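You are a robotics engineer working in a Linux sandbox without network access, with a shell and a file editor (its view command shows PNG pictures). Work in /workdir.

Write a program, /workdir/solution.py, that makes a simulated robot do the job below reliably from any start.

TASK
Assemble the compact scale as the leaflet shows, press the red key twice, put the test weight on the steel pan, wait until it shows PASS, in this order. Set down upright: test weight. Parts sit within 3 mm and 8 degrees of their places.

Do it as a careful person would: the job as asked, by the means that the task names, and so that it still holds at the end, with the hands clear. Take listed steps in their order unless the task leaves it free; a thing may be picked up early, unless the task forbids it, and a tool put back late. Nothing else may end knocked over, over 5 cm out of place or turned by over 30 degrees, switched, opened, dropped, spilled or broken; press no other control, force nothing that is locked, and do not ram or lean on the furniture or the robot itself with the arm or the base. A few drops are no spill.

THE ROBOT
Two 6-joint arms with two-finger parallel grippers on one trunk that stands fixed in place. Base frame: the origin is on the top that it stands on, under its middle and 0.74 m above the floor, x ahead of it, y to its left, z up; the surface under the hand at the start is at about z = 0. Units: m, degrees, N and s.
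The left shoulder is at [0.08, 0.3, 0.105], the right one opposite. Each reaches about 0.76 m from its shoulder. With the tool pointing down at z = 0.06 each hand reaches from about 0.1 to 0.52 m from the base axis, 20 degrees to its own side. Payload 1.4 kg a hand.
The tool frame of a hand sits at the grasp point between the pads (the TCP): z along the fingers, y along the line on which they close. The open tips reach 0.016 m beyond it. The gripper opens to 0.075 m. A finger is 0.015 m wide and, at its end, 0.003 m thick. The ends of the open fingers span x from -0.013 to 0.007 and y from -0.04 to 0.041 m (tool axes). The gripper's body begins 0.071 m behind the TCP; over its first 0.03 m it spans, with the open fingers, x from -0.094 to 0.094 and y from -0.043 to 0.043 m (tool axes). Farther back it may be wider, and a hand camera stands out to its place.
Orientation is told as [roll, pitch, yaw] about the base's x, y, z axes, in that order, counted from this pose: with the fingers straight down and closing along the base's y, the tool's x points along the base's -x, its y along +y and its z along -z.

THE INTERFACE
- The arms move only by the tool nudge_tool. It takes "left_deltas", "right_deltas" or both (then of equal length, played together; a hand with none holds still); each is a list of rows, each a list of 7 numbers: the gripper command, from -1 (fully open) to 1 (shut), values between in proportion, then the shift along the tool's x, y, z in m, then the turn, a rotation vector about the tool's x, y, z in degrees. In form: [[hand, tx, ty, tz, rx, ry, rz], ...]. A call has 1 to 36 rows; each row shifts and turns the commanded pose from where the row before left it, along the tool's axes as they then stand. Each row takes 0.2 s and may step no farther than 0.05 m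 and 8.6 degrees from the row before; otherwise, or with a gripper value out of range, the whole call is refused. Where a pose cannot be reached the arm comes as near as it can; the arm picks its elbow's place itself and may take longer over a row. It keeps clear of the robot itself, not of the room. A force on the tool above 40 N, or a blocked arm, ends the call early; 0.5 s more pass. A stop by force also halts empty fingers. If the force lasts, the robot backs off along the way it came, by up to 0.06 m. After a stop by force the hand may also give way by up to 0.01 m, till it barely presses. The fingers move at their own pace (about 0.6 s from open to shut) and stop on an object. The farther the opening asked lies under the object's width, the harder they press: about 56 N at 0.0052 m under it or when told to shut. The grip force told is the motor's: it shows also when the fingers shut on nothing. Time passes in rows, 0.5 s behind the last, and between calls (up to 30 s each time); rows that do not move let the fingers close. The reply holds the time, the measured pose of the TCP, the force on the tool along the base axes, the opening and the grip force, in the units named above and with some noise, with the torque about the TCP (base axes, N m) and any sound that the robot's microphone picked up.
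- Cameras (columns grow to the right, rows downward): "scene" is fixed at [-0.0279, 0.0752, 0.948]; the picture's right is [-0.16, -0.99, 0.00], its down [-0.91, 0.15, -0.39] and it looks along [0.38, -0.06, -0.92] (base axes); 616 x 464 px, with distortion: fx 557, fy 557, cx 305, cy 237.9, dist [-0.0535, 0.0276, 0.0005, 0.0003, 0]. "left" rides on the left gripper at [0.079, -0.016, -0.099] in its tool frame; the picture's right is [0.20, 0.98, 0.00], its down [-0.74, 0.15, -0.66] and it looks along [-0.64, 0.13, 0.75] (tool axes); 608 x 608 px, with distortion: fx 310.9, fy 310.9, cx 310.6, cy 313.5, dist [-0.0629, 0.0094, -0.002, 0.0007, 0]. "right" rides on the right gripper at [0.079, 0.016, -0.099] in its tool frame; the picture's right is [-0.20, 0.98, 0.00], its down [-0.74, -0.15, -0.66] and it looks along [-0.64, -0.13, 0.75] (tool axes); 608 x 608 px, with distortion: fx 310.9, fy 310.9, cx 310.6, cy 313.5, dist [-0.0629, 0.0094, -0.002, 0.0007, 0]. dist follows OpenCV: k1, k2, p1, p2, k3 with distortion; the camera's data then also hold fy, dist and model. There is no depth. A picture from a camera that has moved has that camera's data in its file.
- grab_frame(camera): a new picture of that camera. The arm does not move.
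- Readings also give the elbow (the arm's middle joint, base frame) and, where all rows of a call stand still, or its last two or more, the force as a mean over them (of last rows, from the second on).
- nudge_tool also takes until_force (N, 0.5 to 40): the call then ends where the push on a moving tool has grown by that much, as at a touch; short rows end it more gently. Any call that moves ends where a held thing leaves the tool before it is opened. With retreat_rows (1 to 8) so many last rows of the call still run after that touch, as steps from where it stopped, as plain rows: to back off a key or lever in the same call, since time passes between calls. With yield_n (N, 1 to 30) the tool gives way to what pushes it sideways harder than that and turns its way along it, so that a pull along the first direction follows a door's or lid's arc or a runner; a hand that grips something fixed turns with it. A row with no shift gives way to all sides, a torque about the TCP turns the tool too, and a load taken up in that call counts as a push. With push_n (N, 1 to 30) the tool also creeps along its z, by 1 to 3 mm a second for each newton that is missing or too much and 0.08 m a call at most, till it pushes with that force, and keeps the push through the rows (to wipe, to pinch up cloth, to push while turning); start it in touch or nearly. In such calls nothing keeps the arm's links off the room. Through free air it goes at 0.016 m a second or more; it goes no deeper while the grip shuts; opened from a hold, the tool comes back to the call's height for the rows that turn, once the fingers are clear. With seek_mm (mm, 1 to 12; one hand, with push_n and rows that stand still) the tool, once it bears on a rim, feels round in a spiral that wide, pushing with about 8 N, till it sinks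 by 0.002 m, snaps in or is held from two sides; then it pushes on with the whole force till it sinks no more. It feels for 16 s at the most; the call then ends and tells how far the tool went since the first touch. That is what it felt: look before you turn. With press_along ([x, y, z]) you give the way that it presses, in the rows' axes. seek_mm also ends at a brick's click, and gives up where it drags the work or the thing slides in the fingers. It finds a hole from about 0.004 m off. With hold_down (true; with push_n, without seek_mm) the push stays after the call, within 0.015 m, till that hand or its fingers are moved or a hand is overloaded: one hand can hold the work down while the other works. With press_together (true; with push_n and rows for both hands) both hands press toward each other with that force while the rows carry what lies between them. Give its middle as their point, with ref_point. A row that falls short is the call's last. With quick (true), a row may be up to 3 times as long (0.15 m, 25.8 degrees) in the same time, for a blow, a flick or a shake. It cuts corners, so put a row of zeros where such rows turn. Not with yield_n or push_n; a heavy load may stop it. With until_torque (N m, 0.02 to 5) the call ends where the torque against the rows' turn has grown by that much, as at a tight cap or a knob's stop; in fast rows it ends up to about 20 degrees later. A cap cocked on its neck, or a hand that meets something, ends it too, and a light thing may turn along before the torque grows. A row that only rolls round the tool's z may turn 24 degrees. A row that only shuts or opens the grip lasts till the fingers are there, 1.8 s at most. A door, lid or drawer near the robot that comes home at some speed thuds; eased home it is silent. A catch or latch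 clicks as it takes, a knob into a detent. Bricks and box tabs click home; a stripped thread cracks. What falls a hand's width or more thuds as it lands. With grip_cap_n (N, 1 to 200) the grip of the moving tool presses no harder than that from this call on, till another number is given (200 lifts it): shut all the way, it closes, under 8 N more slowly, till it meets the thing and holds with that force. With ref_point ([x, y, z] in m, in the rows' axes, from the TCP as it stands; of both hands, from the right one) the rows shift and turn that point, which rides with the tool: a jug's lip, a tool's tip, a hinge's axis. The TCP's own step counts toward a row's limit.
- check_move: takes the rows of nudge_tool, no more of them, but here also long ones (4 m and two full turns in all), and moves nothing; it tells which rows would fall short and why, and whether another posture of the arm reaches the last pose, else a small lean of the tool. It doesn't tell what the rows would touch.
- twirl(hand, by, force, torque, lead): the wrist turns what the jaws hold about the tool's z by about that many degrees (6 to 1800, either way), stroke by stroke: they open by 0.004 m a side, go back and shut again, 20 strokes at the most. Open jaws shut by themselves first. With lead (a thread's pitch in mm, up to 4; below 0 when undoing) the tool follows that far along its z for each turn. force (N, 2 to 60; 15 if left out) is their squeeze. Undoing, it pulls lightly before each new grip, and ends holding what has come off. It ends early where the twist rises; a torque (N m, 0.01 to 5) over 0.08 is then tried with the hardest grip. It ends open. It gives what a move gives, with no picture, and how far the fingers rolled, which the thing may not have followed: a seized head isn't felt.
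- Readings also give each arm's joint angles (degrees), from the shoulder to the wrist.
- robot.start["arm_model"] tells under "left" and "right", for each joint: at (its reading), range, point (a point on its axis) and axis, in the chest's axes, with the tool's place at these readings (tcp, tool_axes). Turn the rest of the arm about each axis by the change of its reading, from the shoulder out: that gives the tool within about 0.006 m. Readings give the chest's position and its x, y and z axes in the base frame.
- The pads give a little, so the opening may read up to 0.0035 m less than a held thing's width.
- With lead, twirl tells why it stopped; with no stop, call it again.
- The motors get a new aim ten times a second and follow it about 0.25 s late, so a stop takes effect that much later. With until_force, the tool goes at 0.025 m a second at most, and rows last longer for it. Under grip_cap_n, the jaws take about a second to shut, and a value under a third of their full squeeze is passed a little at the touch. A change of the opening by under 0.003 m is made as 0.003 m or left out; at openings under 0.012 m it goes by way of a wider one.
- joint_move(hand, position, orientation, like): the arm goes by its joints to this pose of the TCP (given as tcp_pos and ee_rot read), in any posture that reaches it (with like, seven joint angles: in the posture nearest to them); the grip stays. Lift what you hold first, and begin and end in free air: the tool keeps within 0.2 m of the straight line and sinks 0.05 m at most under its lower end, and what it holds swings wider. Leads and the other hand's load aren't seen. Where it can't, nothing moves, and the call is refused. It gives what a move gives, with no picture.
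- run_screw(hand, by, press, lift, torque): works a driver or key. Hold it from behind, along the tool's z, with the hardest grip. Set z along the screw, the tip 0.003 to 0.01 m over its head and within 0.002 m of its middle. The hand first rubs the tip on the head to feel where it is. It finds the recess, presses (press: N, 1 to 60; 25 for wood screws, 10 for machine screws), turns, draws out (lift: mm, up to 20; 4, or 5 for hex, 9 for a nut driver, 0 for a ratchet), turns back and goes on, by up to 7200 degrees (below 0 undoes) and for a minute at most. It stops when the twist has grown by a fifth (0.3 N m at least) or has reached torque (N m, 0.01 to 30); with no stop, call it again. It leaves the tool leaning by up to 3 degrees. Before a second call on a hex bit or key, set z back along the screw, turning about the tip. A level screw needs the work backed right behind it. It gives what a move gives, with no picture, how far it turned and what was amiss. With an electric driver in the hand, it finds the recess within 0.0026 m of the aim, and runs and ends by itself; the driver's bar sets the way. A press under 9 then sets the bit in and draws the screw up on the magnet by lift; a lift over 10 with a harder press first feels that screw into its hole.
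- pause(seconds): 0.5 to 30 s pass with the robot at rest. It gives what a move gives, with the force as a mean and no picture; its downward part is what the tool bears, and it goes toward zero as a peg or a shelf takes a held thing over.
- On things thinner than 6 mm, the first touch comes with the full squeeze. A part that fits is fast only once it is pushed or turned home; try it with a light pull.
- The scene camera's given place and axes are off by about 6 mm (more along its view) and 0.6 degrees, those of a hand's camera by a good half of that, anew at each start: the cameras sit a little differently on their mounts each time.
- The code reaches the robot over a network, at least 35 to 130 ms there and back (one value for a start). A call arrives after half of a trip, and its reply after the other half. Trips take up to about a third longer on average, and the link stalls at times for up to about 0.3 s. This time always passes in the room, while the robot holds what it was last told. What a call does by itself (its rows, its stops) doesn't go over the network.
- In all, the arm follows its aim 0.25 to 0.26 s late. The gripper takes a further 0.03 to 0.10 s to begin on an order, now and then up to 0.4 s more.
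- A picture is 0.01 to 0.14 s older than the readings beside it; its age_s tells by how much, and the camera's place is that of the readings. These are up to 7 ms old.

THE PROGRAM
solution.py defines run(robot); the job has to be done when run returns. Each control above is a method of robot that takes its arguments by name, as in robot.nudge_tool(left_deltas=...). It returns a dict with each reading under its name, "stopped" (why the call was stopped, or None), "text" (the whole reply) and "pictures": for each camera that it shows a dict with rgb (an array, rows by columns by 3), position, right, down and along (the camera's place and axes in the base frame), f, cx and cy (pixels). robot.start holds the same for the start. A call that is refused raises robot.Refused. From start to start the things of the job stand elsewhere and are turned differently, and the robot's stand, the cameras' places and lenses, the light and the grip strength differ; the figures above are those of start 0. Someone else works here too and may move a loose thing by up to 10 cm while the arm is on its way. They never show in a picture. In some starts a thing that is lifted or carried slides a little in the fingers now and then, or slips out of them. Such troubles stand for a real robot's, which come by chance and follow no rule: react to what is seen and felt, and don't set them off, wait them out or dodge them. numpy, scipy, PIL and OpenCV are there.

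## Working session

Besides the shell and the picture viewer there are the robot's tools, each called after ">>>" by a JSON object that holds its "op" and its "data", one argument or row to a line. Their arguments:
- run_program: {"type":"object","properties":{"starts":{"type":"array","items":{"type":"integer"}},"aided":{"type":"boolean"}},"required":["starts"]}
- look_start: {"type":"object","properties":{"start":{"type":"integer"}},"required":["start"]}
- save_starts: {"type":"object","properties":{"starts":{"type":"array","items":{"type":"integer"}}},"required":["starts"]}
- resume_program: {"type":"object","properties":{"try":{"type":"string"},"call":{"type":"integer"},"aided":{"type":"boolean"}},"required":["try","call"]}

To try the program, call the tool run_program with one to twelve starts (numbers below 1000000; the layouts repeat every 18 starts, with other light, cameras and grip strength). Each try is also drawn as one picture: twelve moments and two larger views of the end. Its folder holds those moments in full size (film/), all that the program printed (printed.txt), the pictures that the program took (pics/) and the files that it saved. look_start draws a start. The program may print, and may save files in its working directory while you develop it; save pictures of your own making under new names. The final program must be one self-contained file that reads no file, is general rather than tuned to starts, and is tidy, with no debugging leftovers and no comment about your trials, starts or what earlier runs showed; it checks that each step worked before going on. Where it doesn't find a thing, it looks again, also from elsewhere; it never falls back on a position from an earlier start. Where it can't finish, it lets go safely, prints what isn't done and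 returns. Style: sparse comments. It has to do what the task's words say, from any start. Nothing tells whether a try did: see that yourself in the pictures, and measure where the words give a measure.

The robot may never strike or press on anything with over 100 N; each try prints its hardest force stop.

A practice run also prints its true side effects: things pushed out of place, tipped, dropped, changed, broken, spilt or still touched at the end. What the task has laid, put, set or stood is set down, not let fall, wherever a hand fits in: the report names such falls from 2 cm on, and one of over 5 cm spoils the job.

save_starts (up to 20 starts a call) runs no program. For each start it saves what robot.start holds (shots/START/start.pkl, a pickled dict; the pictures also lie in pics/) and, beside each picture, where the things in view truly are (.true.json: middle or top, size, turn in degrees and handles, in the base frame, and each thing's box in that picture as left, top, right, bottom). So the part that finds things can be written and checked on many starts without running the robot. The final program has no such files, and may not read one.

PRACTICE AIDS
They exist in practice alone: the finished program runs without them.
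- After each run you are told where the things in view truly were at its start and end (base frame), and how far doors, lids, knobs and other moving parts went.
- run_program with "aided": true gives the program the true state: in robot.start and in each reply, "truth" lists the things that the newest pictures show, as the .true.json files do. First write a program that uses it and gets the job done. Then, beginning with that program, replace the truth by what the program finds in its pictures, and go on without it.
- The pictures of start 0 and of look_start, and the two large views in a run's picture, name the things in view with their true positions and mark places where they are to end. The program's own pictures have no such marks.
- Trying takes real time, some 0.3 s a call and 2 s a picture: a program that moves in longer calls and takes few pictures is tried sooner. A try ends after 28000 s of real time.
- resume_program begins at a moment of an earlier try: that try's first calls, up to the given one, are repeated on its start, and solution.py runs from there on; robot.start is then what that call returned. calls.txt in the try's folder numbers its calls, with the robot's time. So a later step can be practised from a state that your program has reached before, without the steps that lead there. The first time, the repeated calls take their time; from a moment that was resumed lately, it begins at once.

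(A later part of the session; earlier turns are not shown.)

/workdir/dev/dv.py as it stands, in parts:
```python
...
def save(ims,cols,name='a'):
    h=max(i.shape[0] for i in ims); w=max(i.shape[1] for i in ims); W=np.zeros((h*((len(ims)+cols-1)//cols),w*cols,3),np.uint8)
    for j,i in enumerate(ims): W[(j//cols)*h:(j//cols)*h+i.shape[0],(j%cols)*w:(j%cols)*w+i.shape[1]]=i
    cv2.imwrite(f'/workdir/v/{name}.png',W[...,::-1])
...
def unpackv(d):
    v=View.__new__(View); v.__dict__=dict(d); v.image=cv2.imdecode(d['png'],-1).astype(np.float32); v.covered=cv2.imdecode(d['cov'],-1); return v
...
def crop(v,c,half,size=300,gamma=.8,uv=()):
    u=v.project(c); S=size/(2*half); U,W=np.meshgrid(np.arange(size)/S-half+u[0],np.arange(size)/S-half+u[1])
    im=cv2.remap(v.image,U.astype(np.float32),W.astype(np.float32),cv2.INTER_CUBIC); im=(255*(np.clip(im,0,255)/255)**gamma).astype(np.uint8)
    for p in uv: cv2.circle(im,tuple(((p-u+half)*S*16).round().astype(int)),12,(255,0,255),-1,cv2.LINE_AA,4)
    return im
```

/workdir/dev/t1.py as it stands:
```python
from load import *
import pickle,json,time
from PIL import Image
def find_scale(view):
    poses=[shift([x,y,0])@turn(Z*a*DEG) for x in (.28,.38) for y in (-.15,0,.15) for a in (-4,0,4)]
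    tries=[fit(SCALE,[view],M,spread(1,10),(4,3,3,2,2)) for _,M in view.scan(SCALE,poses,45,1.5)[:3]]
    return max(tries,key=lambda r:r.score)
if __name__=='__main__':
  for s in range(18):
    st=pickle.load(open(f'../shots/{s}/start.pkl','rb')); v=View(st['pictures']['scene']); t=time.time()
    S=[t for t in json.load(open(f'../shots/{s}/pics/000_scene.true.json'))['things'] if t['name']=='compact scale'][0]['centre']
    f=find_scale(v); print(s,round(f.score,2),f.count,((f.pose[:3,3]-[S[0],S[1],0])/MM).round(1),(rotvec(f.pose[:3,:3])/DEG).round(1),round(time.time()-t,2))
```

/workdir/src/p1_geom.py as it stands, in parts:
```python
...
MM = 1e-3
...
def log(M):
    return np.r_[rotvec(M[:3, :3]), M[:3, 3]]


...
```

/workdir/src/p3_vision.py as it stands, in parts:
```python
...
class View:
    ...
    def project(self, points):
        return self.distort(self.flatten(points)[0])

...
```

```bash
cd /workdir; cat src/p7_find.py src/p8_plan.py src/p6_terrain.py
```

```text
# ---------------------------------------------------------------- finding parts

SURE = 0.8
CELL = 2 * MM
GRID = np.stack(np.meshgrid(np.arange(-0.32, 0.165, CELL), np.arange(-0.46, 0.46, CELL), indexing="ij"), -1)
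OVERHEAD = View(dict(rgb=np.zeros((200, 200, 3)), f=2000.0, cx=100, cy=100, right=X, down=-Y, along=-Z, position=2 * Z))


def find_scale(view):
    """The scale's pose in the base frame, from the scene camera."""
    poses = [pose(rot(Z * yaw * DEG), [x, y, 0]) for x in (0.28, 0.38) for y in (-0.15, 0, 0.15) for yaw in (-4, 0, 4)]
    tries = [fit(SCALE, [view], M, spread(1, 10), (4, 3, 3, 2, 2)) for _, M in view.scan(SCALE, poses, 45, 1.5)[:3]]
    return max(tries, key=merit)


def floor(points):
    """Height of the board or the table."""
    return BOARD * (np.abs(points[..., :2]) < [0.135, 0.26]).all(-1)


GROUND = cv2.GaussianBlur(floor(GRID), (0, 0), 5)


def attitudes(kind, rest, step):
    """The part at rest on the plane z = 0 with its middle over the origin, turned all ways."""
    tipped = rot(Y * np.pi / 2) if rest == "lying" else np.eye(3)
    M = pose(tipped, -tipped @ kind.middle)
    M = shift(-move(M, kind.corners)[:, 2].min() * Z) @ M
    return [turn(Z * yaw * DEG) @ M for yaw in range(0, 360 if rest == "lying" else 1 if kind.round else 180, step)]


def unsigned(normals):
    return normals ** 2 / (np.abs(normals) + 1e-9)


def edge_map(views, heights, colour):
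    """Outward normals, as complex numbers, of the outlines that the views agree on.

    A view sees the foot of a wall that faces it, and the top of one that faces away.
    """
    total, weights = np.zeros(GRID.shape[:2], complex), np.ones(GRID.shape[:2])
    for view, (height, facing) in itertools.product(views, zip(heights, (1, -1))):
        points = np.dstack([GRID, GROUND + height])
        pixels, sight = view.project(points), view.pose[:3, 3] - points
        seen = cv2.erode((view.shows(pixels) & (norm(view.flatten(points)[0]) < 1.5)).astype(np.uint8), disc(1))
        weight = seen * sight[..., 2] ** 3 / norm(sight) ** 5
        image = view.sample(pixels, cv2.GaussianBlur(view.image, (0, 0), 1.0))
        fall = -(cv2.Sobel(image, -1, 0, 1) + 1j * cv2.Sobel(image, -1, 1, 0)) / 4
        if colour.any():
            fall = fall @ colour
            fall *= facing * (fall * np.conj(sight @ [1, 1j, 0])).real > 0
        else:
            fall = unsigned(fall @ np.c_[LIGHT, GREEN]).sum(-1)
        total += weight * fall / (np.abs(fall) + 15)
        weights += weight / 2
    return total / weights


def template(kind, M):
    """What edge_map shows of a part at the pose M. A lying mirror shows streaks along its axis."""
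    colour, kernel = kind.shape.solids[0][1], np.zeros((61, 61), complex)
    for slim in (1, 0.7, 0.4) if abs(M[2, 2]) < 0.5 and not colour.any() else (1,):
        edges = OVERHEAD.edges(Shape([(c * [slim, slim, 1], tint) for c, tint in kind.shape.solids]), M, 1.0)
        normals = edges.normals @ [1, -1j]
        normals = normals * np.sign(edges.colours @ colour) if colour.any() else unsigned(normals)
        cells = (move(M, edges.points)[:, :2] / CELL).round().astype(int) + 30
        np.add.at(kernel, tuple(cells.T), normals / len(cells))
    return kernel


def suspects(kind, views, rest, count):
    """Poses at which the part's outline from above best matches the views."""
    poses = attitudes(kind, rest, 10)
    heights = move(poses[0], kind.shape.solids[0][0])[:, 2]
    heights = [heights.mean()] * 2 if rest == "lying" else [heights.min(), heights.max()]
    field = edge_map(views, heights, kind.shape.solids[0][1])
    responses = np.array([sum(cv2.filter2D(np.float32(part(field)), -1, np.float32(part(kernel)))
                              for part in (np.real, np.imag)) for kernel in (template(kind, M) for M in poses)])
    best = cv2.GaussianBlur(responses.max(0), (0, 0), 0.8)
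    peaks = np.argwhere((best == cv2.dilate(best, disc(5))) & (best > 0.05))
    return [shift([*GRID[i, j], 0]) @ poses[responses[:, i, j].argmax()]
            for i, j in sorted(peaks, key=lambda peak: -best[tuple(peak)])[:count]]


def restings(kind, M):
    """Ways in which a part that is seen from above like M may rest on the board, the table or both."""
    middle, corners = move(M, kind.middle), move(M, kind.corners)
    heights = floor(corners)
    poses = [shift(Z * height) @ M for height in np.unique(heights)[::-1]]
    if len(poses) > 1:
        beyond = np.abs(middle[:2]) - [0.135, 0.26]
        out = np.eye(3)[beyond.argmax()] * np.sign(middle[beyond.argmax()])
        overhang = ((corners - middle) @ out).max() + beyond.max()
        lean = rot(np.cross(Z, out) * np.arcsin(min(BOARD / max(overhang, MM), 0.6)))
        edge = (middle - out * beyond.max()) * [1, 1, 0]
        poses.append(pose(lean, edge + BOARD * Z) @ shift(-edge) @ M)
    return poses


def clearest(views, kind, M, count):
    """The views that show most of the part, and largest."""
    points = move(M, kind.corners[::len(kind.corners) // 24 + 1])
    shown = np.array([view.shows(view.project(points)).mean() * (norm(view.flatten(points)[0]).max() < 1.5)
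                      for view in views])
    sights = np.array([view.pose[:3, 3] for view in views]) - points.mean(0)
    merits = shown ** 2 * sights[:, 2] / norm(sights) ** 2 * (shown.max() > 0.55)
    return [views[k] for k in np.argsort(-merits)[:count] if merits[k] > 0.3 * merits.max()]


def measure(kind, views, M, radii=(8, 6, 5, 4, 3, 2, 2)):
    """Fits a resting part to the views."""
    about = adjoint(inv(M) @ shift(move(M, kind.middle)))
    return fit(kind.shape, views, M, about @ spread([4, 4, 8], [5, 5, 2.5]) @ about.T, radii)


def polish(kind, views, M):
    """Fits a resting part to the views, and where that is poor tries the neighbourhood too."""
    best, before = measure(kind, views, M), 0.0
    while before + 0.03 < best.score < SURE:
        before, middle = best.score, move(best.pose, kind.middle)
        steps = [shift([*step, 0]) for step in circle(9 * MM, 8)]
        if "lying" in kind.rests:
            steps.append(shift(middle) @ turn(Z * np.pi) @ shift(-middle))
        best = max([best] + [measure(kind, views, step @ best.pose) for step in steps], key=merit)
    return best


def merit(found):
    return found.score * min(1.0, found.count / 40)


def detect(kind, views, hints=(), count=4):
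    """The best fit of the kind anywhere in the views, or None; hints are poses to be tried first."""
    results = sorted((measure(kind, clearest(views, kind, M, 4), M) for M in hints), key=merit, reverse=True)
    if results and merit(results[0]) > SURE:
        return results[0]
    for rest in kind.rests:
        for seen in suspects(kind, views, rest, count):
            middle = move(seen, kind.middle)
            for quarter in range(4 if rest == "lying" and kind is not BATTERY else 1):
                for M in restings(kind, shift(middle) @ turn(Z * quarter * np.pi / 2) @ shift(-middle) @ seen):
                    results.append(measure(kind, clearest(views, kind, M, 4), M))
            if max(map(merit, results)) > SURE:
                break
        results.sort(key=merit, reverse=True)
        if results and merit(results[0]) > SURE:
            return results[0]
    best = max((polish(kind, clearest(views, kind, r.pose, 4), r.pose) for r in results[:3]), key=merit, default=None)
    return best if best and merit(best) > kind.least else None


GLYPHS = {"": "", "adef": "C", "abcefg": "A", "def": "L", "abefg": "P", "acdfg": "S", "abcdef": "O"}
SEGMENTS = dict(a=(5.8, 0), b=(2.9, -2.35), c=(-2.9, -2.35), d=(-5.8, 0), e=(-2.9, 2.35), f=(2.9, 2.35), g=(0, 0))


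def read_display(view):
    """The four seven-segment characters on the display; 5 reads as S and 0 as O."""
    darkness = []
    for cell, (x, y) in itertools.product(range(4), SEGMENTS.values()):
        along, across = (X * 1.5, Y) if y else (Y * 0.8, X)
        grid = np.linspace(-1, 1, 7)[:, None, None] * along + np.linspace(-1.8, 1.8, 13)[:, None] * across
        pixels = view.project((grid + [x - 75.6, y + 18.05 - 7.48 * cell, 30.6]) * MM)
        if not view.shows(pixels).all():
            return None
        profile = view.sample(pixels).mean((0, 2))
        darkness.append(1 - profile[4:9].min() / min(profile[:4].max(), profile[9:].max()))
    lit = np.reshape(darkness, (4, 7)) > max(0.04, 0.3 * np.sort(darkness)[-6])
    return "".join(GLYPHS.get("".join(itertools.compress(SEGMENTS, cell)), "?") for cell in lit)


# ---------------------------------------------------------------- planning

Move = namedtuple("Move", "cost arm tool width goal place staged")
REACHING, LEAVING = 14 * MM, 6 * MM


def grasp_costs(arm, kind, M, terrain, grasps, widths, spare):
    """For each grasp, the cost of the best way to have it on a part at pose M, and that tool pose."""
    tools = M @ kind.twins[:, None] @ grasps
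    tilt = np.arccos(np.clip(-tools[..., 2, 2], -1, 1)) / DEG
    cost = np.where(tilt < 66, (tilt / 35) ** 2 + 8 * tools[..., 2, 1] ** 2, np.inf)
    cost += strain(arm, tools) + strain(arm, shift(35 * MM * Z) @ tools)
    for width in np.unique(widths):
        chosen = np.isfinite(cost) & (widths == width)
        cost[chosen] += terrain.risk(tools[chosen], skin(min(width + spare, arm.OPEN), arm.side))
    return cost.min(0), tools[cost.argmin(0), np.arange(len(grasps))]


def free_spots(kind, terrain, count=6):
    """Level places near the scale with room for the part and a hand."""
    grid = GRID[::3, ::3].reshape(-1, 2)
    grid = grid[(np.abs(grid[:, 1]) < 0.3) & (grid[:, 0] > -0.21)]
    room = np.maximum(*[cv2.distanceTransform(np.uint8(np.abs(terrain.heights - level) < MM), cv2.DIST_L2, 5)
                        for level in (0, BOARD)])[terrain.cells(grid)] * MM
    room -= norm(kind.corners - kind.middle).max()
    merits, spots = np.where(room > 6 * MM, np.minimum(room, 0.025) - 0.06 * norm(grid), -np.inf), []
    while len(spots) < count and np.isfinite(merits.max()):
        spots.append(grid[merits.argmax()])
        merits[norm(grid - spots[-1]) < 0.08] = -np.inf
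    return [np.r_[spot, floor(spot)] for spot in spots]


def stages(kind, M, terrain):
    """Pairs of a pose in which the part may be let go for a new grip, and the pose in which it comes to rest."""
    lean = 22 * DEG if kind is LEVEL and M[2, 2] < 0.7 else 0.0
    flat = attitudes(kind, kind.rests[0], 30)[0]
    for spot, yaw in itertools.product(free_spots(kind, terrain), range(0, 360, 30)):
        if yaw == 0 or lean or kind is BATTERY or not kind.round and yaw < 180:
            resting = pose(rot(Z * yaw * DEG), spot) @ flat
            leaning = resting @ turn(Y * lean)
            yield shift(Z * (spot[2] - move(leaning, kind.corners)[:, 2].min())) @ leaning, resting


def plan(arms, kind, M, seat, terrain):
    """Yields moves, best first, that take a part to its seat or to a place from where it can be."""
    def costs(at, spare):
        return [grasp_costs(arm, kind, at, terrain, kind.grasps, kind.widths, spare) for arm in arms]

    def pairs(picks, places):
        return np.array([pick[0] + place[0] + kind.costs for pick, place in zip(picks, places)])

    def moves(total, goal, places):
        return [Move(total[a, g], arms[a], picks[a][1][g], kind.widths[g], goal, places[a][1][g], goal is not seat)
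                for a, g in np.argwhere(np.isfinite(total))]

    picks, seatings = costs(M, REACHING), costs(seat, LEAVING)
    options = sorted(moves(pairs(picks, seatings), seat, seatings), key=lambda option: option.cost)
    while options and options[0].cost < 5:
        yield options.pop(0)
    for leaning, resting in stages(kind, M, terrain):
        rest = pairs(costs(resting, REACHING), seatings).min()
        if np.isfinite(rest):
            places = costs(leaning, REACHING)
            options += moves(pairs(picks, places) + rest + 2, leaning, places)
    yield from sorted(options, key=lambda option: option.cost)

# ---------------------------------------------------------------- free space

class Terrain:
    """Heights of all that stands on the table, in cells of one millimetre."""

    CORNER, CELLS = np.array([-0.5, -0.7]), (900, 1400)
    WIDENINGS = (1, 3, 9)

    def __init__(self, solids):
        self.heights = np.zeros(self.CELLS, np.float32)
        for corners in sorted(solids, key=lambda c: c[:, 2].max()):
            hull = cv2.convexHull(((corners[:, :2] - self.CORNER)[:, ::-1] * 8 / MM).round().astype(np.int32))
            cv2.fillConvexPoly(self.heights, hull, float(corners[:, 2].max()), cv2.LINE_8, 3)
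        self.widened = [cv2.dilate(self.heights, disc(r)) for r in self.WIDENINGS]

    def cells(self, points):
        index = np.clip((points[..., :2] - self.CORNER) / MM + 0.5, 0, np.array(self.CELLS) - 1).astype(int)
        return index[..., 0], index[..., 1]

    def gaps(self, poses, points):
        """For each pose and each widening, how high the lowest of the points stays."""
        gaps = [np.zeros((0, len(self.widened)))]
        for first in range(0, len(poses), 500):
            M = poses[first:first + 500]
            placed = points @ M[:, :3, :3].transpose(0, 2, 1) + M[:, None, :3, 3]
            cells = self.cells(placed)
            gaps.append(np.stack([(placed[..., 2] - heights[cells]).min(1) for heights in self.widened], 1))
        return np.vstack(gaps)

    def risk(self, poses, points):
        gaps = self.gaps(poses, points)
        return np.where((gaps[:, 0] < 0.3 * MM) | (gaps[:, 2] < -0.07), np.inf, (gaps[:, 1:] < 0.3 * MM) @ [2.0, 0.7])


def disc(radius):
    return cv2.getStructuringElement(cv2.MORPH_ELLIPSE, (2 * radius + 1, 2 * radius + 1))


def leanings(tilts, step):
    """Rotations by the given angles about level axes, all round."""
    axes = circle(1, 360 // step)
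    return [np.eye(3)] + [rot([*axis * tilt * DEG, 0]) for tilt in tilts for axis in axes]


def strain(arm, tools):
    """How near its limits the arm is at each tool pose; infinite out of reach."""
    q = arm.joints(tools)
    margin = arm.chain.margin(q) / DEG
    stretch = np.nan_to_num(q[..., 2] / DEG)
    return np.where((margin > 2) & (stretch > 22), np.maximum(0, 1 - margin / 10) + np.maximum(0, 2.2 - stretch / 30), np.inf)


def raised(arm, M, height, inward):
    """Joint angles above the pose M, leaning outward and drawing in no more than needed."""
    out = unit((M[:3, 3] - arm.foot[:3, 3]) * [1, 1, 0])
    options = sorted(itertools.product(range(0, 45, 4), np.arange(inward, 0.15, 0.02)), key=lambda o: o[0] + 250 * o[1])
    tools = np.array([pose(rot(np.cross(out, Z) * lean * DEG) @ M[:3, :3], M[:3, 3] + height * Z - pull * out)
                      for lean, pull in options])
    q = arm.joints(tools)
    good = np.flatnonzero(arm.chain.margin(q) > 1.5 * DEG)
    return q[good[0]] if len(good) else None


def route(arm, goal, terrain, points):
    """Joint angles that lead to the goal with the tool's points well above the terrain, or None."""
    start = arm.tool
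    needed = min(15 * MM, *terrain.gaps(np.array([start, goal]), points)[:, 2] - 2 * MM)
    low = min(start[2, 3], goal[2, 3])
    for inward, rise in itertools.product((0, 0.06), (0, 0.025, 0.05, 0.08, 0.12)):
        way = [raised(arm, M, max(0, low + rise - M[2, 3]), inward) for M in (start, goal)] + [arm.joints(goal)]
        if any(q is None for q in way):
            continue
        path = [np.linspace(a, b, int(np.abs(b - a).max() / DEG / 1.2) + 2) for a, b in zip([arm.q] + way, way)]
        gaps = [terrain.gaps(np.array([arm.fix @ arm.place(q) for q in leg]), points)[:, 2].min() for leg in path]
        if min(gaps) >= needed and gaps[1] >= 10 * MM and arm.allows(way):
            return way
    return None


def vantages(arm, point, distance, terrain, earlier=(), slant=15):
    """Tool poses, best first, from which the camera sees the point from a new direction."""
    ray = arm.camera[:3, :3] @ unit(np.array([0, -0.42, 1]))
    R = np.array([lean @ rot(Z * yaw * DEG) @ DOWN for lean in leanings((15, 30), 45) for yaw in range(0, 360, 20)])
    sights = R @ ray
    tools = np.tile(np.eye(4), (len(R), 1, 1))
    tools[:, :3, :3], tools[:, :3, 3] = R, point - distance * sights - R @ arm.camera[:3, 3]
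    cost = strain(arm, tools) + ((np.arccos(-sights[:, 2]) / DEG - slant) / 12) ** 2 + 5 * (1 + R[:, 2, 2])
    cost += np.nan_to_num(np.abs(arm.joints(tools) - arm.q).max(1)) / 2
    for view in earlier:
        apart = np.arccos(np.clip(sights @ unit(point - view.pose[:3, 3]), -1, 1))
        turned = np.arccos(np.clip(R @ arm.camera[:3, 0] @ view.pose[:3, 0], -1, 1))
        cost += 6 * np.maximum(0, 1 - apart / (45 * DEG)) + 2 * np.maximum(0, 1 - turned / (60 * DEG))
    cost[terrain.gaps(tools, skin(arm.opening, arm.side))[:, 2] < 12 * MM] = np.inf
    return [tools[k] for k in np.argsort(cost)[:40:4] if np.isfinite(cost[k])]
```

```bash
cd /workdir; cat src/p1_geom.py src/p2_kin.py src/p5_arm.py
```

```text
import copy
import itertools
from collections import namedtuple
from functools import partial

import cv2
import numpy as np
from scipy.spatial.transform import Rotation

MM = 1e-3
DEG = np.pi / 180
X, Y, Z = np.eye(3)
DOWN = np.diag([-1.0, 1.0, -1.0])
SIDES = ("left", "right")


class Failed(Exception):
    """A step did not work."""


# ---------------------------------------------------------------- geometry

def rot(vector):
    return cv2.Rodrigues(np.asarray(vector, float))[0]


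def rotvec(R):
    return Rotation.from_matrix(R).as_rotvec()


def pose(R=np.eye(3), t=(0, 0, 0)):
    M = np.eye(4)
    M[:3, :3], M[:3, 3] = R, t
    return M


def shift(t):
    return pose(t=t)


def turn(vector):
    return pose(rot(vector))


def inv(M):
    return pose(M[:3, :3].T, -M[:3, :3].T @ M[:3, 3])


def move(M, points):
    return np.asarray(points) @ M[:3, :3].T + M[:3, 3]


def exp(d):
    return pose(rot(d[:3]), d[3:])


def log(M):
    return np.r_[rotvec(M[:3, :3]), M[:3, 3]]


def adjoint(M):
    """Takes a twist [turn, shift] from the frame M to its parent."""
    R = M[:3, :3]
    return np.block([[R, np.zeros((3, 3))], [np.cross(M[:3, 3], R.T).T, R]])


def spread(degrees, millimetres):
    """Covariance of a twist."""
    return np.diag(np.r_[np.ones(3) * degrees * DEG, np.ones(3) * millimetres * MM] ** 2)


def unit(v):
    return v / (np.linalg.norm(v, axis=-1, keepdims=True) + 1e-12)


def norm(v):
    return np.linalg.norm(v, axis=-1)


def wrap(angle):
    return (angle + np.pi) % (2 * np.pi) - np.pi


def aligning(a, b):
    """The smallest rotation that takes direction a to direction b."""
    axis = np.cross(a, b)
    return rot(unit(axis) * np.arctan2(norm(axis), a @ b))


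def rectangle(x, y, a, b, r=0.0):
    signs = [(1, 1), (-1, 1), (-1, -1), (1, -1)]
    arc = np.linspace(0, np.pi / 2, 5 if r else 1)
    return np.array([[x + sx * (a - r) + r * np.cos(t + k * np.pi / 2),
                      y + sy * (b - r) + r * np.sin(t + k * np.pi / 2)]
                     for k, (sx, sy) in enumerate(signs) for t in arc])


def circle(r, n=36):
    t = np.arange(n) * 2 * np.pi / n
    return r * np.c_[np.cos(t), np.sin(t)]


def solid(outline, *heights):
    """Corners in metres of a prism that is given in millimetres."""
    return np.vstack([np.c_[outline, np.full(len(outline), z)] for z in heights]) * MM


def lathe(*profile):
    """Corners of a round solid; its profile is pairs of radius and height in millimetres."""
    return np.vstack([solid(circle(r), z) for r, z in profile])

# ---------------------------------------------------------------- kinematics

class Chain:
    """Closed-form kinematics of one arm. Joint angles are in radians."""

    def __init__(self, model, chest):
        used = [0, 1, 3, 4, 5, 6]
        self.low, self.high = np.array(model["range"])[used].T * DEG
        self.home = np.array(model["at"])[used] * DEG
        self.points = np.array(model["point"])[used] + chest
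        self.axes = unit(np.array(model["axis"])[used])
        self.tool = pose(Rotation.from_matrix(np.array(model["tool_axes"]).T).as_matrix(), model["tcp"] + chest)
        straight = self.home * [0, 1, 1, 1, 0, 0] + [0, 0, 0, 0, np.pi / 2, 0]
        self.tool, self.points, self.axes = self.frames(straight)
        self.home = straight
        self.signs = np.sign([self.axes[0, 2], self.axes[4, 0], self.axes[5, 2]])
        wrist = self.points[5] + self.axes[5] * ((self.points[4] - self.points[5]) @ self.axes[5])
        self.wrist = move(inv(self.tool), wrist)
        flat = (np.vstack([self.points[:4], wrist]) @ [1, 0, 1j])
        self.shoulder = flat[1] - flat[0].real
        self.links = np.diff(flat[1:])
        self.pitch = np.arctan2(-self.tool[0, 2], -self.tool[2, 2])

    def frames(self, q):
        M, points, axes = np.eye(4), [], []
        for point, axis, angle in zip(self.points, self.axes, q - self.home):
            points.append(move(M, point))
            axes.append(M[:3, :3] @ axis)
            R = rot(axis * angle)
            M = M @ pose(R, point - R @ point)
        return M @ self.tool, np.array(points), np.array(axes)

    def forward(self, q):
        return self.frames(q)[0]

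    def jacobian(self, q):
        """Turn and shift of the tool in base axes for each joint."""
        M, points, axes = self.frames(q)
        return np.vstack([axes.T, np.cross(axes, M[:3, 3] - points).T])

    def solve(self, M):
        """Joint angles for one pose or an array of poses; NaN beyond reach."""
        R = M[..., :3, :3]
        wrist = M[..., :3, 3] + R @ self.wrist
        ground = (wrist - self.points[0]) @ [1, 1j, 0]
        heading = np.angle(ground)
        level = (R[..., 0, :] + 1j * R[..., 1, :]) * np.exp(-1j * heading)[..., None]
        pitch = np.arctan2(-level[..., 2].real, -R[..., 2, 2])
        side = np.arcsin(np.clip(level[..., 2].imag, -1, 1))
        ahead = level.real * np.cos(pitch)[..., None] - R[..., 2, :] * np.sin(pitch)[..., None]
        roll = np.arctan2(-ahead[..., 1], -ahead[..., 0])
        total = pitch - self.pitch
        upper, fore, last = self.links
        reach = np.abs(ground) + 1j * wrist[..., 2] - self.shoulder - last * np.exp(-1j * total)
        cosine = (np.abs(reach) ** 2 - abs(upper) ** 2 - abs(fore) ** 2) / (2 * abs(upper) * abs(fore))
        bend = np.arccos(np.where(np.abs(cosine) < 1, cosine, np.nan))
        second = bend + np.angle(fore / upper)
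        first = np.angle((upper + fore * np.exp(-1j * second)) * np.conj(reach))
        change = [heading * self.signs[0], first, second, total - first - second,
                  side * self.signs[1], roll * self.signs[2]]
        return self.home + np.stack(change, -1)

    def margin(self, q):
        """Distance to the nearest joint limit."""
        return np.nan_to_num(np.minimum(q - self.low, self.high - q).min(-1), nan=-1.0)



# ---------------------------------------------------------------- one arm

class Arm:
    """Moves an arm in the world frame, and learns its errors from pictures of the scale."""

    STICTION = np.array([0.18, 0.32, 0.24, 0.27, 0.2, 0.2]) * DEG
    FINE = np.array([0.05, 0.05, 0.06, 0.1, 0.1, 0.25]) * DEG
    STIFFNESS = np.array([80.0, 80.0, 80.0, 10.0, 10.0, 10.0])
    SAG = np.array([0.0, 0.06, 0.08, 0.24, 0.8, 0.0]) * DEG
    BACKLASH = 0.125 * DEG
    OPEN = 75 * MM
    # Doubt about the joint offsets, the camera's mount and the arm's foot.
    DOUBT = np.r_[np.array([0.5, 1, 1, 3, 1.5, 3, 0.3, 0.3, 0.3]) * DEG, np.array([4, 4, 6]) * MM,
                  np.array([0.8, 0.8, 1.5]) * DEG, np.array([25, 20, 4]) * MM]

    def __init__(self, robot, side, base):
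        self.robot, self.side = robot, side
        start = robot.start
        self.chain = Chain(start["arm_model"][side], np.array(start["chest position"]))
        self.foot = base @ shift(self.chain.points[0])
        self.errors = np.zeros(18)
        self.sightings = []
        self.fix = np.eye(4)
        self.slack, self.load, self.opening, self.parked = 0.0, 0.0, self.OPEN, True
        self.q, self.unsure, self.heard = None, 10.0, ""
        self.read(start)
        self.aim, self.rest = self.q.copy(), self.q.copy()
        self.mount = inv(self.chain.forward(self.q)) @ View(start["pictures"][side]).pose

    @property
    def base(self):
        return self.foot @ exp(self.errors[12:]) @ shift(-self.chain.points[0])

    @property
    def camera(self):
        return self.mount @ exp(self.errors[6:12])

    @property
    def tool(self):
        return self.fix @ self.place(self.q + self.play(self.q))

    def play(self, q):
        """What backlash and weight add to the readings q."""
        M, points, axes = self.chain.frames(q)
        lever = move(M, [-0.02, 0, -0.11]) - points + self.load / 4.9 * (M[:3, 3] - points)
        return self.SAG * (np.cross(lever, -9.81 * Z) * axes).sum(1) + np.eye(6)[0] * self.slack

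    def place(self, q):
        return self.base @ self.chain.forward(q + self.errors[:6])

    def joints(self, M):
        """Joint readings that put the tool at the pose or poses M."""
        return self.chain.solve(inv(self.fix @ self.base) @ M) - self.errors[:6]

    def track(self, q):
        if self.q is not None:
            self.slack = np.clip(self.slack - (q - self.q)[0], -self.BACKLASH, self.BACKLASH)
        self.q = q

    def read(self, reply):
        self.reply = reply  #dbg
        R = Rotation.from_euler("xyz", reply[self.side + "_ee_rot"], degrees=True).as_matrix() @ DOWN
        q = self.chain.solve(pose(R, reply[self.side + "_tcp_pos"]))
        self.track(q if np.isfinite(q).all() else np.delete(reply[self.side + "_joint angles"], 2) * DEG)
        self.width = reply[self.side + "_width"]

    def rows(self, way, pace):
        """Rows that lead from the present aim through the joint angles in way, in the steps that the robot resolves."""
        rows, q = [], self.aim
        M = self.chain.forward(q)
        for goal in np.clip(way, self.chain.low + 0.3 * DEG, self.chain.high - 0.3 * DEG):
            d = log(inv(M) @ self.chain.forward(goal))
            count = int(max(norm(d[3:]) / 0.03, norm(d[:3]) / (6 * DEG), np.abs(goal - q).max() / (6 * DEG)) / pace) + 1
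            for between in np.linspace(q, goal, count + 1)[1:]:
                d = log(inv(M) @ self.chain.forward(between))
                turning, shifting = np.round(d[:3] / DEG, 1), np.round(d[3:], 4)
                M = M @ exp(np.r_[turning * DEG, shifting])
                rows.append([float(a) for a in (1 - 2 * self.opening / self.OPEN, *shifting, *turning)])
            q = goal
        return rows

    def allows(self, way):
        """Whether the robot itself is out of the way."""
        rows = self.rows(way, 1.0)
        if len(rows) > 36:
            rows = self.rows(way, len(rows) / max(35 - len(way), 1))
        return "fall short" not in self.robot.check_move(**{self.side + "_deltas": rows[:36]})["text"]

    def run(self, way, pace=1.0, free=True, **options):
        """Goes through the joint angles in way; tells whether nothing ended the move early."""
        rows, expected = self.rows(way, pace), self.q
        self.unsure += 0.3 + np.abs(way[-1] - self.q).max() / (5 * DEG)
        for goal in way:
            self.track(expected)
            expected = np.clip(expected, goal - self.STICTION, goal + self.STICTION)
        for first in range(0, len(rows), 36):
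            reply = self.robot.nudge_tool(**{self.side + "_deltas": rows[first:first + 36]}, **options)
            self.heard += str(reply.get("heard", ""))
            if reply["stopped"] or any("out of reach" in key for key in reply):
                self.read(reply)
                self.aim, self.unsure = self.q.copy(), 10.0
                return False
        self.read(reply)
        # In free air the readings show where the command has really got to.
        trust = free * self.unsure / (self.unsure + 1)
        self.aim = np.clip(way[-1], self.chain.low, self.chain.high) + trust * (self.q - expected)
        self.unsure *= 1 - trust
        return True

    def grip(self, opening, **options):
        self.opening = min(opening, self.OPEN)
        self.run([self.aim], free=False, **options)

    def target(self, M):
        q = self.joints(M)
        if not np.isfinite(q).all():
            raise Failed("the %s arm cannot reach" % self.side)
        return q - self.play(q)

    def glide(self, *stops, pace=0.2, free=True):
        """Goes straight from stop to stop. Joints that have to move are led by their friction, the others left slack."""
        way = []
        for start, end in zip((self.tool, *stops), stops):
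            d = log(inv(start) @ end)
            way += [self.target(start @ exp(share * d)) for share in np.linspace(0, 1, int(norm(d[3:]) / 0.008) + 2)[1:]]
        change = way[-1] - self.q
        lead = np.where(np.abs(change) > self.FINE, np.sign(change) * self.STICTION, 0.3 * (self.aim - self.q))
        return self.run([q + lead for q in [self.q] + way + way[-1:]], pace, free)

    def descend(self, M, sideways, upward):
        """Comes down to M, from above so that the joints' friction is known; tells whether it is within the limits."""
        for _ in range(4):
            off = (self.tool - M)[:3, 3]
            if off[2] < 1.5 * MM + norm(off[:2]):
                self.glide(shift(7 * MM * Z) @ M, pace=0.4)
            self.glide(M)
            off, turned = (self.tool - M)[:3, 3], log(self.tool @ inv(M))[:3]
            note("   align", off / MM, turned / DEG)  #dbg
            if norm(off[:2]) < sideways and abs(off[2]) < upward and norm(turned) < 1.5 * DEG:
                return True
        return False

    def push(self, force, depth=0.0):
        """Presses down with the pads on what lies that far under them."""
        _, points, axes = self.chain.frames(self.q + self.errors[:6])
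        torques = (np.cross(move(inv(self.base) @ self.tool, PAD) - points, -force * Z) * axes).sum(1)
        lead = np.clip(self.aim - self.q, -self.STICTION, self.STICTION) + torques / self.STIFFNESS
        return self.run([self.target(shift(-depth * Z) @ self.tool) + lead] * 2, 0.3, free=False)

    def look(self):
        view = View(self.robot.grab_frame(camera=self.side)["pictures"][self.side])
        q = self.chain.solve(view.pose @ inv(self.mount))
        if np.isfinite(q).all():
            self.track(q)
        view.arm, view.joints, view.pose = self, self.q + self.play(self.q), self.tool @ self.camera
        return view.without([move(self.tool, corners) for corners in gripper(self.width)], 3)

    def predict(self, joints):
        """The camera's pose, its twist for each of the arm's errors, and the noise that remains."""
        tool, points, axes = self.chain.frames(joints + self.errors[:6])
        base = self.base
        camera = base @ tool @ self.camera
        J = np.c_[adjoint(base) @ np.vstack([axes.T, np.cross(points, axes).T]), adjoint(camera),
                  adjoint(base @ shift(self.chain.points[0]))]
        A = adjoint(base @ tool)
        return camera, J, A @ spread(0.07, 0.3) @ A.T

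    def calibrate(self):
        """Fits the arm's errors to all sightings of the scale."""
        for _ in range(3):
            normal = np.diag(self.DOUBT ** -2.0)
            pull = -normal @ self.errors
            for joints, camera, doubt in self.sightings:
                predicted, J, noise = self.predict(joints)
                miss, weight = log(camera @ inv(predicted)), np.linalg.inv(doubt + noise)
                if len(self.sightings) > 4:
                    weight /= 1 + miss @ weight @ miss / 40
                normal, pull = normal + J.T @ weight @ J, pull + J.T @ weight @ miss
            self.errors = self.errors + np.linalg.solve(normal, pull)
        self.doubt = np.linalg.inv(normal)

    def register(self, view, covering=()):
        """Finds the scale in a fresh view, and corrects the view and the arm by it."""
        if not self.sightings:
            self.calibrate()
        clear = view.without(covering)
        _, J, noise = self.predict(view.joints)
        doubt = 4 * (J @ self.doubt @ J.T + noise)
        found = fit(SITE, [clear], np.eye(4), doubt, (5, 4, 3, 2, 2))
        if found.score < 0.75 and len(self.sightings) < 5:
            guesses = np.random.default_rng(0).multivariate_normal(np.zeros(6), doubt / 3, 100)
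            tries = [fit(SCALE, [clear], M, doubt + spread(1, 5), (12, 10, 8, 6, 6, 4, 4, 3, 2, 2))
                     for _, M in clear.scan(SCALE, map(exp, guesses), 45, 3.0)[:4]]
            found = max(tries + [found], key=lambda result: result.score)
        view.score = found.score
        if found.score < (0.75 if len(self.sightings) < 5 else 0.6) or found.count < 60:
            return False
        view.pose = inv(found.pose) @ view.pose
        self.sightings.append((view.joints, view.pose, np.linalg.inv(found.information + np.linalg.inv(spread(3, 10)))))
        self.calibrate()
        self.fix = view.pose @ inv(self.predict(view.joints)[0])
        return True
```

```bash
cd /workdir; cat dev/dv.py dev/load.py dev/d1.py dev/sv.py; ls dev runs runs/022_start0
```

```text
from load import *
from t1 import find_scale
import pickle,time
def ori(arm,p,yaw,tilt,az=None):
    f=arm.foot[:3,3]
    az=np.arctan2(p[1]-f[1],p[0]-f[0]) if az is None else az*DEG
    return pose(rot(tilt*DEG*np.array([np.sin(az),-np.cos(az),0]))@rot(yaw*DEG*Z)@DOWN,p)
def go(arm,p,yaw,tilt,az=None):
    arm.fix=np.eye(4); q=arm.joints(ori(arm,np.array(p,float),yaw,tilt,az))
    if arm.chain.margin(q)<2*DEG: print('UNREACH',arm.side,p,yaw,tilt); return False
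    if not arm.allows([q]): print('SELF',p,yaw,tilt); return False
    return arm.run([q,q])
def pack(v,**k):
    return dict(pic=dict(rgb=v.image.astype(np.uint8),f=v.focal[0],fy=v.focal[1],cx=v.centre[0],cy=v.centre[1],dist=v.dist,position=v.pose[:3,3],right=v.pose[:3,0],down=v.pose[:3,1],along=v.pose[:3,2]),side=v.arm.side,joints=v.joints,tool=v.pose@inv(v.arm.camera),width=v.arm.width,**k)
def setup(robot,L):
    f=find_scale(View(robot.start['pictures']['scene'])); S=f.pose; base=inv(pose(rot(Z*rotvec(S[:3,:3])[2]),S[:3,3]*[1,1,0]))
    arms=[Arm(robot,s,base) for s in SIDES]; park=[a.q.copy() for a in arms]
    for a,sg,pk in zip(arms,(1,-1),park):
        for p,yaw,tilt,az in (((0,.04,.135),-80,20,-40),((-.04,-.0,.12),-140,15,-70),((0,-.02,.11),-30,25,-60),((.03,.03,.135),40,25,0),((.05,0,.11),10,10,-40),((0,0,.11),-90,25,-100)):
            if go(a,[p[0],p[1]*sg,p[2]],yaw*sg,tilt,az*sg):
                v=a.look(); before=v.pose; t=time.time(); ok=a.register(v); d=log(inv(before@inv(a.camera))@v.pose@inv(a.camera))
                print(a.side,ok,round(v.score,2),(d[:3]/DEG).round(2),(d[3:]/MM).round(1),round(time.time()-t,1)); L.append(pack(v,tag='cal'))
        a.run([pk])
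    return arms,park
def unpack(l): return View(l['pic'])
def dots(v,uv,S=2,col=(255,0,255),im=None,gamma=1.0,r=10):
    if im is None: im=cv2.resize((255*(v.image/255)**gamma).astype(np.uint8),None,fx=S,fy=S,interpolation=cv2.INTER_CUBIC)
    for u in uv: cv2.circle(im,tuple(((u+.5)*S*16-8).round().astype(int)),r,col,-1,cv2.LINE_AA,4)
    return im
def save(ims,cols,name='a'):
    h=max(i.shape[0] for i in ims); w=max(i.shape[1] for i in ims); W=np.zeros((h*((len(ims)+cols-1)//cols),w*cols,3),np.uint8)
    for j,i in enumerate(ims): W[(j//cols)*h:(j//cols)*h+i.shape[0],(j%cols)*w:(j%cols)*w+i.shape[1]]=i
    cv2.imwrite(f'/workdir/v/{name}.png',W[...,::-1])
def ortho(v,M,u0,u1,v0,v1,res,gamma=1.0,grid=10):
    """picture of plane z=0 of frame M; columns x, rows y (mm)"""
    U,V=np.meshgrid(np.arange(u0,u1,res),np.arange(v0,v1,res)); im=v.sample(v.project(move(M,np.stack([U,V,0*U],-1)*MM)))
    im=(255*(im/255)**gamma).astype(np.uint8)
    if grid:
      for u in range(int(np.ceil(u0/grid))*grid,u1,grid):
        for w in range(int(np.ceil(v0/grid))*grid,v1,grid):
            cv2.circle(im,(int(round((u-u0)/res)),int(round((w-v0)/res))),2 if u==0 or w==0 else 1,(255,0,0) if u==0 or w==0 else (255,255,0),-1)
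    return im
def loadviews(f):
    out=[]
    for d in pickle.load(open(f,'rb')):
        v=View.__new__(View); v.__dict__=d; out.append(v)
    return out
def stack(Vs,M,u0,u1,v0,v1,res,gamma=1.0,grid=10,maxd=9):
    U,V=np.meshgrid(np.arange(u0,u1,res),np.arange(v0,v1,res)); P=move(M,np.stack([U,V,0*U],-1)*MM); A=[]
    for v in Vs:
        uv=v.project(P); ok=v.shows(uv)&(v.flatten(P)[1]<maxd)&(v.flatten(P)[1]>.03)
        if ok.mean()>.05: im=v.sample(uv).astype(np.float16); im[~ok]=np.nan; A.append(im)
    A=np.sort(np.array(A),0); n=np.isfinite(A).sum(0); im=np.nan_to_num(np.take_along_axis(A,(n//2)[None],0)[0]).astype(np.float32)
    im=(255*(im/255)**gamma).astype(np.uint8)
    for u in range(int(np.ceil(u0/grid))*grid,u1,grid):
        for w in range(int(np.ceil(v0/grid))*grid,v1,grid):
            cv2.circle(im,(int(round((u-u0)/res)),int(round((w-v0)/res))),2 if u%(5*grid)==0 and w%(5*grid)==0 else 1,(255,0,0) if u%(5*grid)==0 or w%(5*grid)==0 else (255,255,0),-1)
    return im
def fixed(base):
    robot=[solid(circle(60),0,600)]+[c for y in (-300,300) for c in (solid(rectangle(60,y,40,102),0,20),solid(circle(52)+[60,y],0,110))]
    return [solid(rectangle(0,0,135,260),0,9),BODY,*PEGS,*FITTINGS,*[move(base,c) for c in robot],*LEAFLET]
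def visit(arm,tools,terrain):
    arm.fix=np.eye(4)
    for M in tools:
        way=route(arm,M,terrain,skin(arm.opening,arm.side))
        if way is not None:
            arm.run(way+[way[-1]]); return True
    return False
def packv(v,**k):
    d={a:b for a,b in v.__dict__.items() if a not in('arm','image','covered')}; d['side']=v.arm.side; d['camera']=v.arm.camera
    d['png']=cv2.imencode('.png',v.image.astype(np.uint8))[1]; d['cov']=cv2.imencode('.png',v.covered)[1]; d.update(k); return d
def unpackv(d):
    v=View.__new__(View); v.__dict__=dict(d); v.image=cv2.imdecode(d['png'],-1).astype(np.float32); v.covered=cv2.imdecode(d['cov'],-1); return v
import glob
def dataset(runs=('009_start0','010_start*')):
    for r in runs:
        for f in sorted(glob.glob(f'/workdir/runs/{r}/log.pkl')):
            D=pickle.load(open(f,'rb')); D['name']=f.split('/')[-2]; yield D
def crop(v,c,half,size=300,gamma=.8,uv=()):
    u=v.project(c); S=size/(2*half); U,W=np.meshgrid(np.arange(size)/S-half+u[0],np.arange(size)/S-half+u[1])
    im=cv2.remap(v.image,U.astype(np.float32),W.astype(np.float32),cv2.INTER_CUBIC); im=(255*(np.clip(im,0,255)/255)**gamma).astype(np.uint8)
    for p in uv: cv2.circle(im,tuple(((p-u+half)*S*16).round().astype(int)),12,(255,0,255),-1,cv2.LINE_AA,4)
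    return im
import glob,numpy as np
np.set_printoptions(suppress=True,linewidth=200)
for _f in sorted(glob.glob('/workdir/src/p*.py')):
    exec(compile(open(_f).read(),_f,'exec'))
from dv import *
KN={'pan guard':GUARD,'battery cover':COVER,'pan support':SUPPORT,'dust seal':SEAL,'penlight battery':BATTERY,'bubble level':LEVEL,'steel pan':PAN,'test weight':WEIGHT}
import sys
for D in dataset(*[sys.argv[1:]]*(len(sys.argv)>1)):
    V=[unpackv(d).without(fixed(D["base"])[1:-len(LEAFLET)],1) for d in D['V'] if d['tag']!='close']; print(D['name'],end=': '); t0=time.time()
    for name in ("penlight battery","penlight battery","pan guard","dust seal","pan support","battery cover","steel pan","bubble level","test weight"):
        k=KN[name]; r=detect(k,V)
        if r is None: print(name,'NONE',end=' | '); continue
        c=move(r.pose,k.middle)
        t=min([t for t in D['things'] if t['name']==name],key=lambda t:norm(t['centre']-D['S']-c)); e=(c-t['centre']+D['S'])/MM
        tilt=np.arccos(r.pose[2,2])/DEG; tilt=abs(90-tilt) if k is BATTERY else tilt
        V=[v.without([move(r.pose,s) for s in k.solids],2) for v in V]
        print(f"{name.split()[1][:3]} {r.score:.2f} {norm(e):.1f}"+(f" t{tilt:.0f}/{t['tilt']}" if tilt>3 or t['tilt']>3 else ''),end=' | ')
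    print(round(time.time()-t0))
    print('      second:',[ (n.split()[1][:3],round(float(r.score),2)) for n,k in KN.items() if (r:=detect(k,V))])
from dv import *
import sys
KK={k.name:k for k in (BATTERY,COVER,LEVEL,SEAL,GUARD,SUPPORT,PAN,WEIGHT)}
def show(run,idx,half=110,size=400,cols=4,gamma=.8):
    D=pickle.load(open(glob.glob(f'/workdir/runs/{run}*/log.pkl')[0],'rb')); ims=[]
    for i in idx:
        v=unpackv(D['V'][i]); tool=v.pose@inv(v.camera)
        if hasattr(v,'mark'): k=KK[v.mark[0]]; c=move(v.mark[1],k.middle); uv=v.edges(k.shape,v.mark[1]).pixels
        else: c=move(tool,[0,0,.03]); uv=np.vstack([np.zeros((0,2))]+[v.edges(KK[n].shape,M,5).pixels for n,M in v.parts])
        im=crop(v,c,half,size,gamma,uv); cv2.putText(im,str(i),(3,14),0,.5,(255,255,0)); ims.append(im)
    save(ims,cols)
if __name__=='__main__':
    o=dict(a.split('=') for a in sys.argv[2:] if '=' in a)
    show(sys.argv[1],[int(a) for a in sys.argv[2:] if '=' not in a],**{k:float(v) if k=='gamma' else int(v) for k,v in o.items()})
dev:
__pycache__
a_desc.py
a_self.py
a_settle.py
an1.py
an2.py
an3.py
an4.py
an5.py
ba0.pkl
cal.pkl
cam.py
crop.py
d1.py
d2.py
dbg.py
dv.py
e_band.py
e_desc.py
e_seal.py
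e_self.py
e_settle.py
e_walk.py
ex.py
ex2.py
fit.py
g1.py
g2.py
g3.py
g4.py
g5.py
g6.py
kin.py
lay.py
load.py
mont.py
pba.py
pl.py
pl2.py
q1.py
q2.py
q3.py
q4.py
scale_ba.py
sv.pkl
sv.py
t1.py
z1.py
z2.py
z3.py
z4.py
z5.py

runs:
002_start0
003_start6
004_start1
005_start1
006_start2
007_start10
007_start15
007_start8
008_start1
009_start0
009_start5
010_start11
010_start14
010_start15
010_start4
010_start5
010_start6
011_start8
012_start2
012_start8
013_start8
014_start2
014_start8
015_start2
016_start2
016_start3
017_start2
017_start3
018_start2
018_start3
019_start9
020_start9
021_start9
022_start0
022_start3

runs/022_start0:
calls.txt
film
film.png
log.pkl
log.txt
pics
printed.txt
solution.py
```

```bash
cd /workdir/dev; cat > c1.py <<'E'
from sv import *
D=pickle.load(open('/workdir/runs/022_start0/log.pkl','rb'))
V=[unpackv(d) for d in D['V']]
print([ (t['name'],np.round((np.array(t['centre'])-D['S'])/MM,1),t['tilt'],t.get('turn')) for t in V[0].truth])
c=[np.array(t['centre'])-D['S'] for t in V[0].truth if t['name']=='battery cover'][0]
ims=[]
for i,v in enumerate(V):
    u=v.project(c)
    if (u>0).all() and (u<608).all():
        im=crop(v,c,70,250,.8); cv2.putText(im,str(i),(3,14),0,.5,(255,255,0)); ims.append(im)
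save(ims[:18],6)
E
python3 c1.py
```

```text
Traceback (most recent call last):
  File "/workdir/dev/c1.py", line 4, in <module>
    print([ (t['name'],np.round((np.array(t['centre'])-D['S'])/MM,1),t['tilt'],t.get('turn')) for t in V[0].truth])
                                                                     ~^^^^^^^^
KeyError: 'tilt'
```

View /workdir/v/a.png

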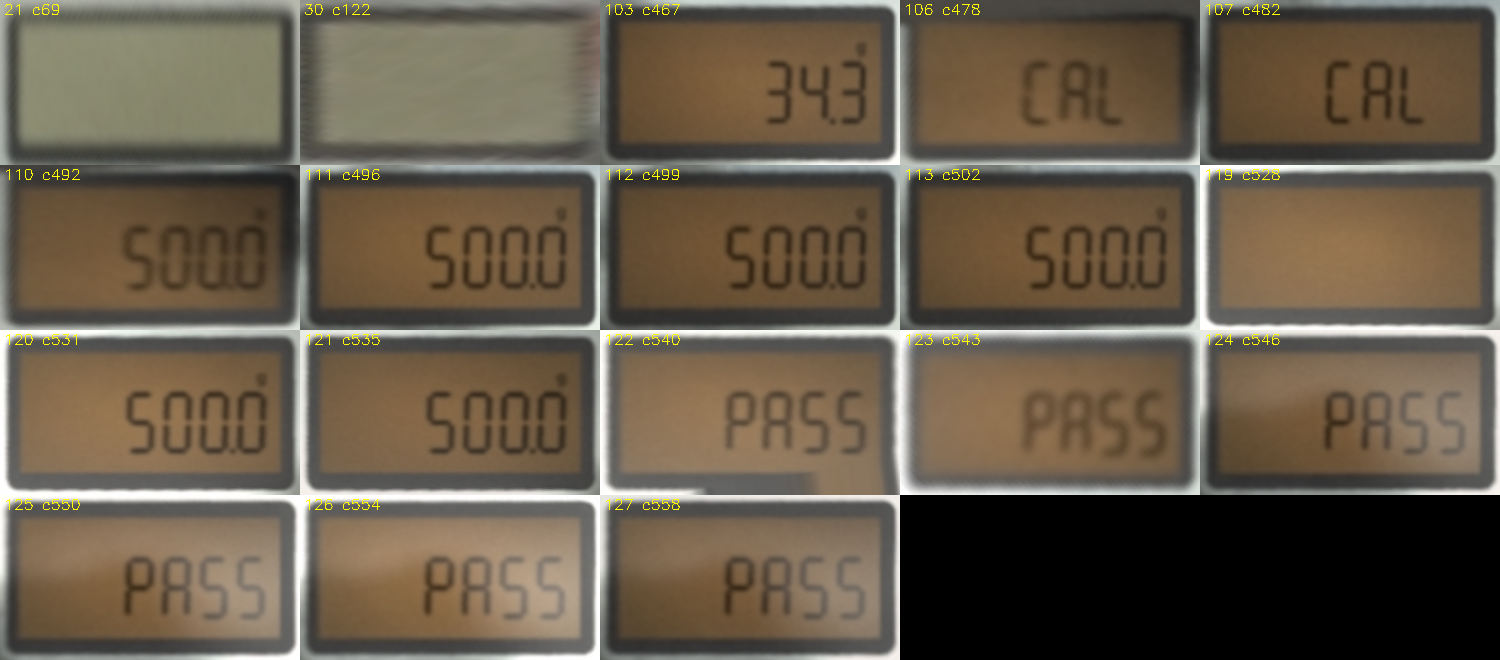

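```bash
cd /workdir/dev; sed -i "s/t\['tilt'\],t.get('turn')/t.get('tilt'),t.get('turn')/" c1.py; sed -i "s/^c=\[np.array.*/c=[np.array(t['centre'])-D['S'] for v in V for t in v.truth if t['name']=='battery cover'][0]; print(c)/" c1.py; python3 c1.py
```

```text
[('dust seal', array([-74., 110.,  14.]), 0, None), ('steel pan', array([ 107., -145.,   14.]), 0, None), ('pan guard', array([  -2., -262.,   18.]), 13, None), ('penlight battery', array([-92., 169.,  16.]), 0, None), ('penlight battery', array([ -1., 160.,  16.]), 0, None), ('battery cover', array([112., 166.,  18.]), 0, None), ('bubble level', array([-127.,  225.,   17.]), 0, None), ('pan support', array([ -65., -125.,   19.]), 0, None), ('red key', array([-63., -34.,  31.]), None, None), ('test weight', array([-184., -189.,   19.]), 90, None), ('compact scale', array([ 0.,  0., 30.]), 0, None), ('grey key', array([-86., -34.,  31.]), None, None), ('scale job board', array([ 0.,  0., 12.]), 0, None), ('leaflet', array([260.,   0., 133.]), 0, None)]
[0.112 0.166 0.018]
```

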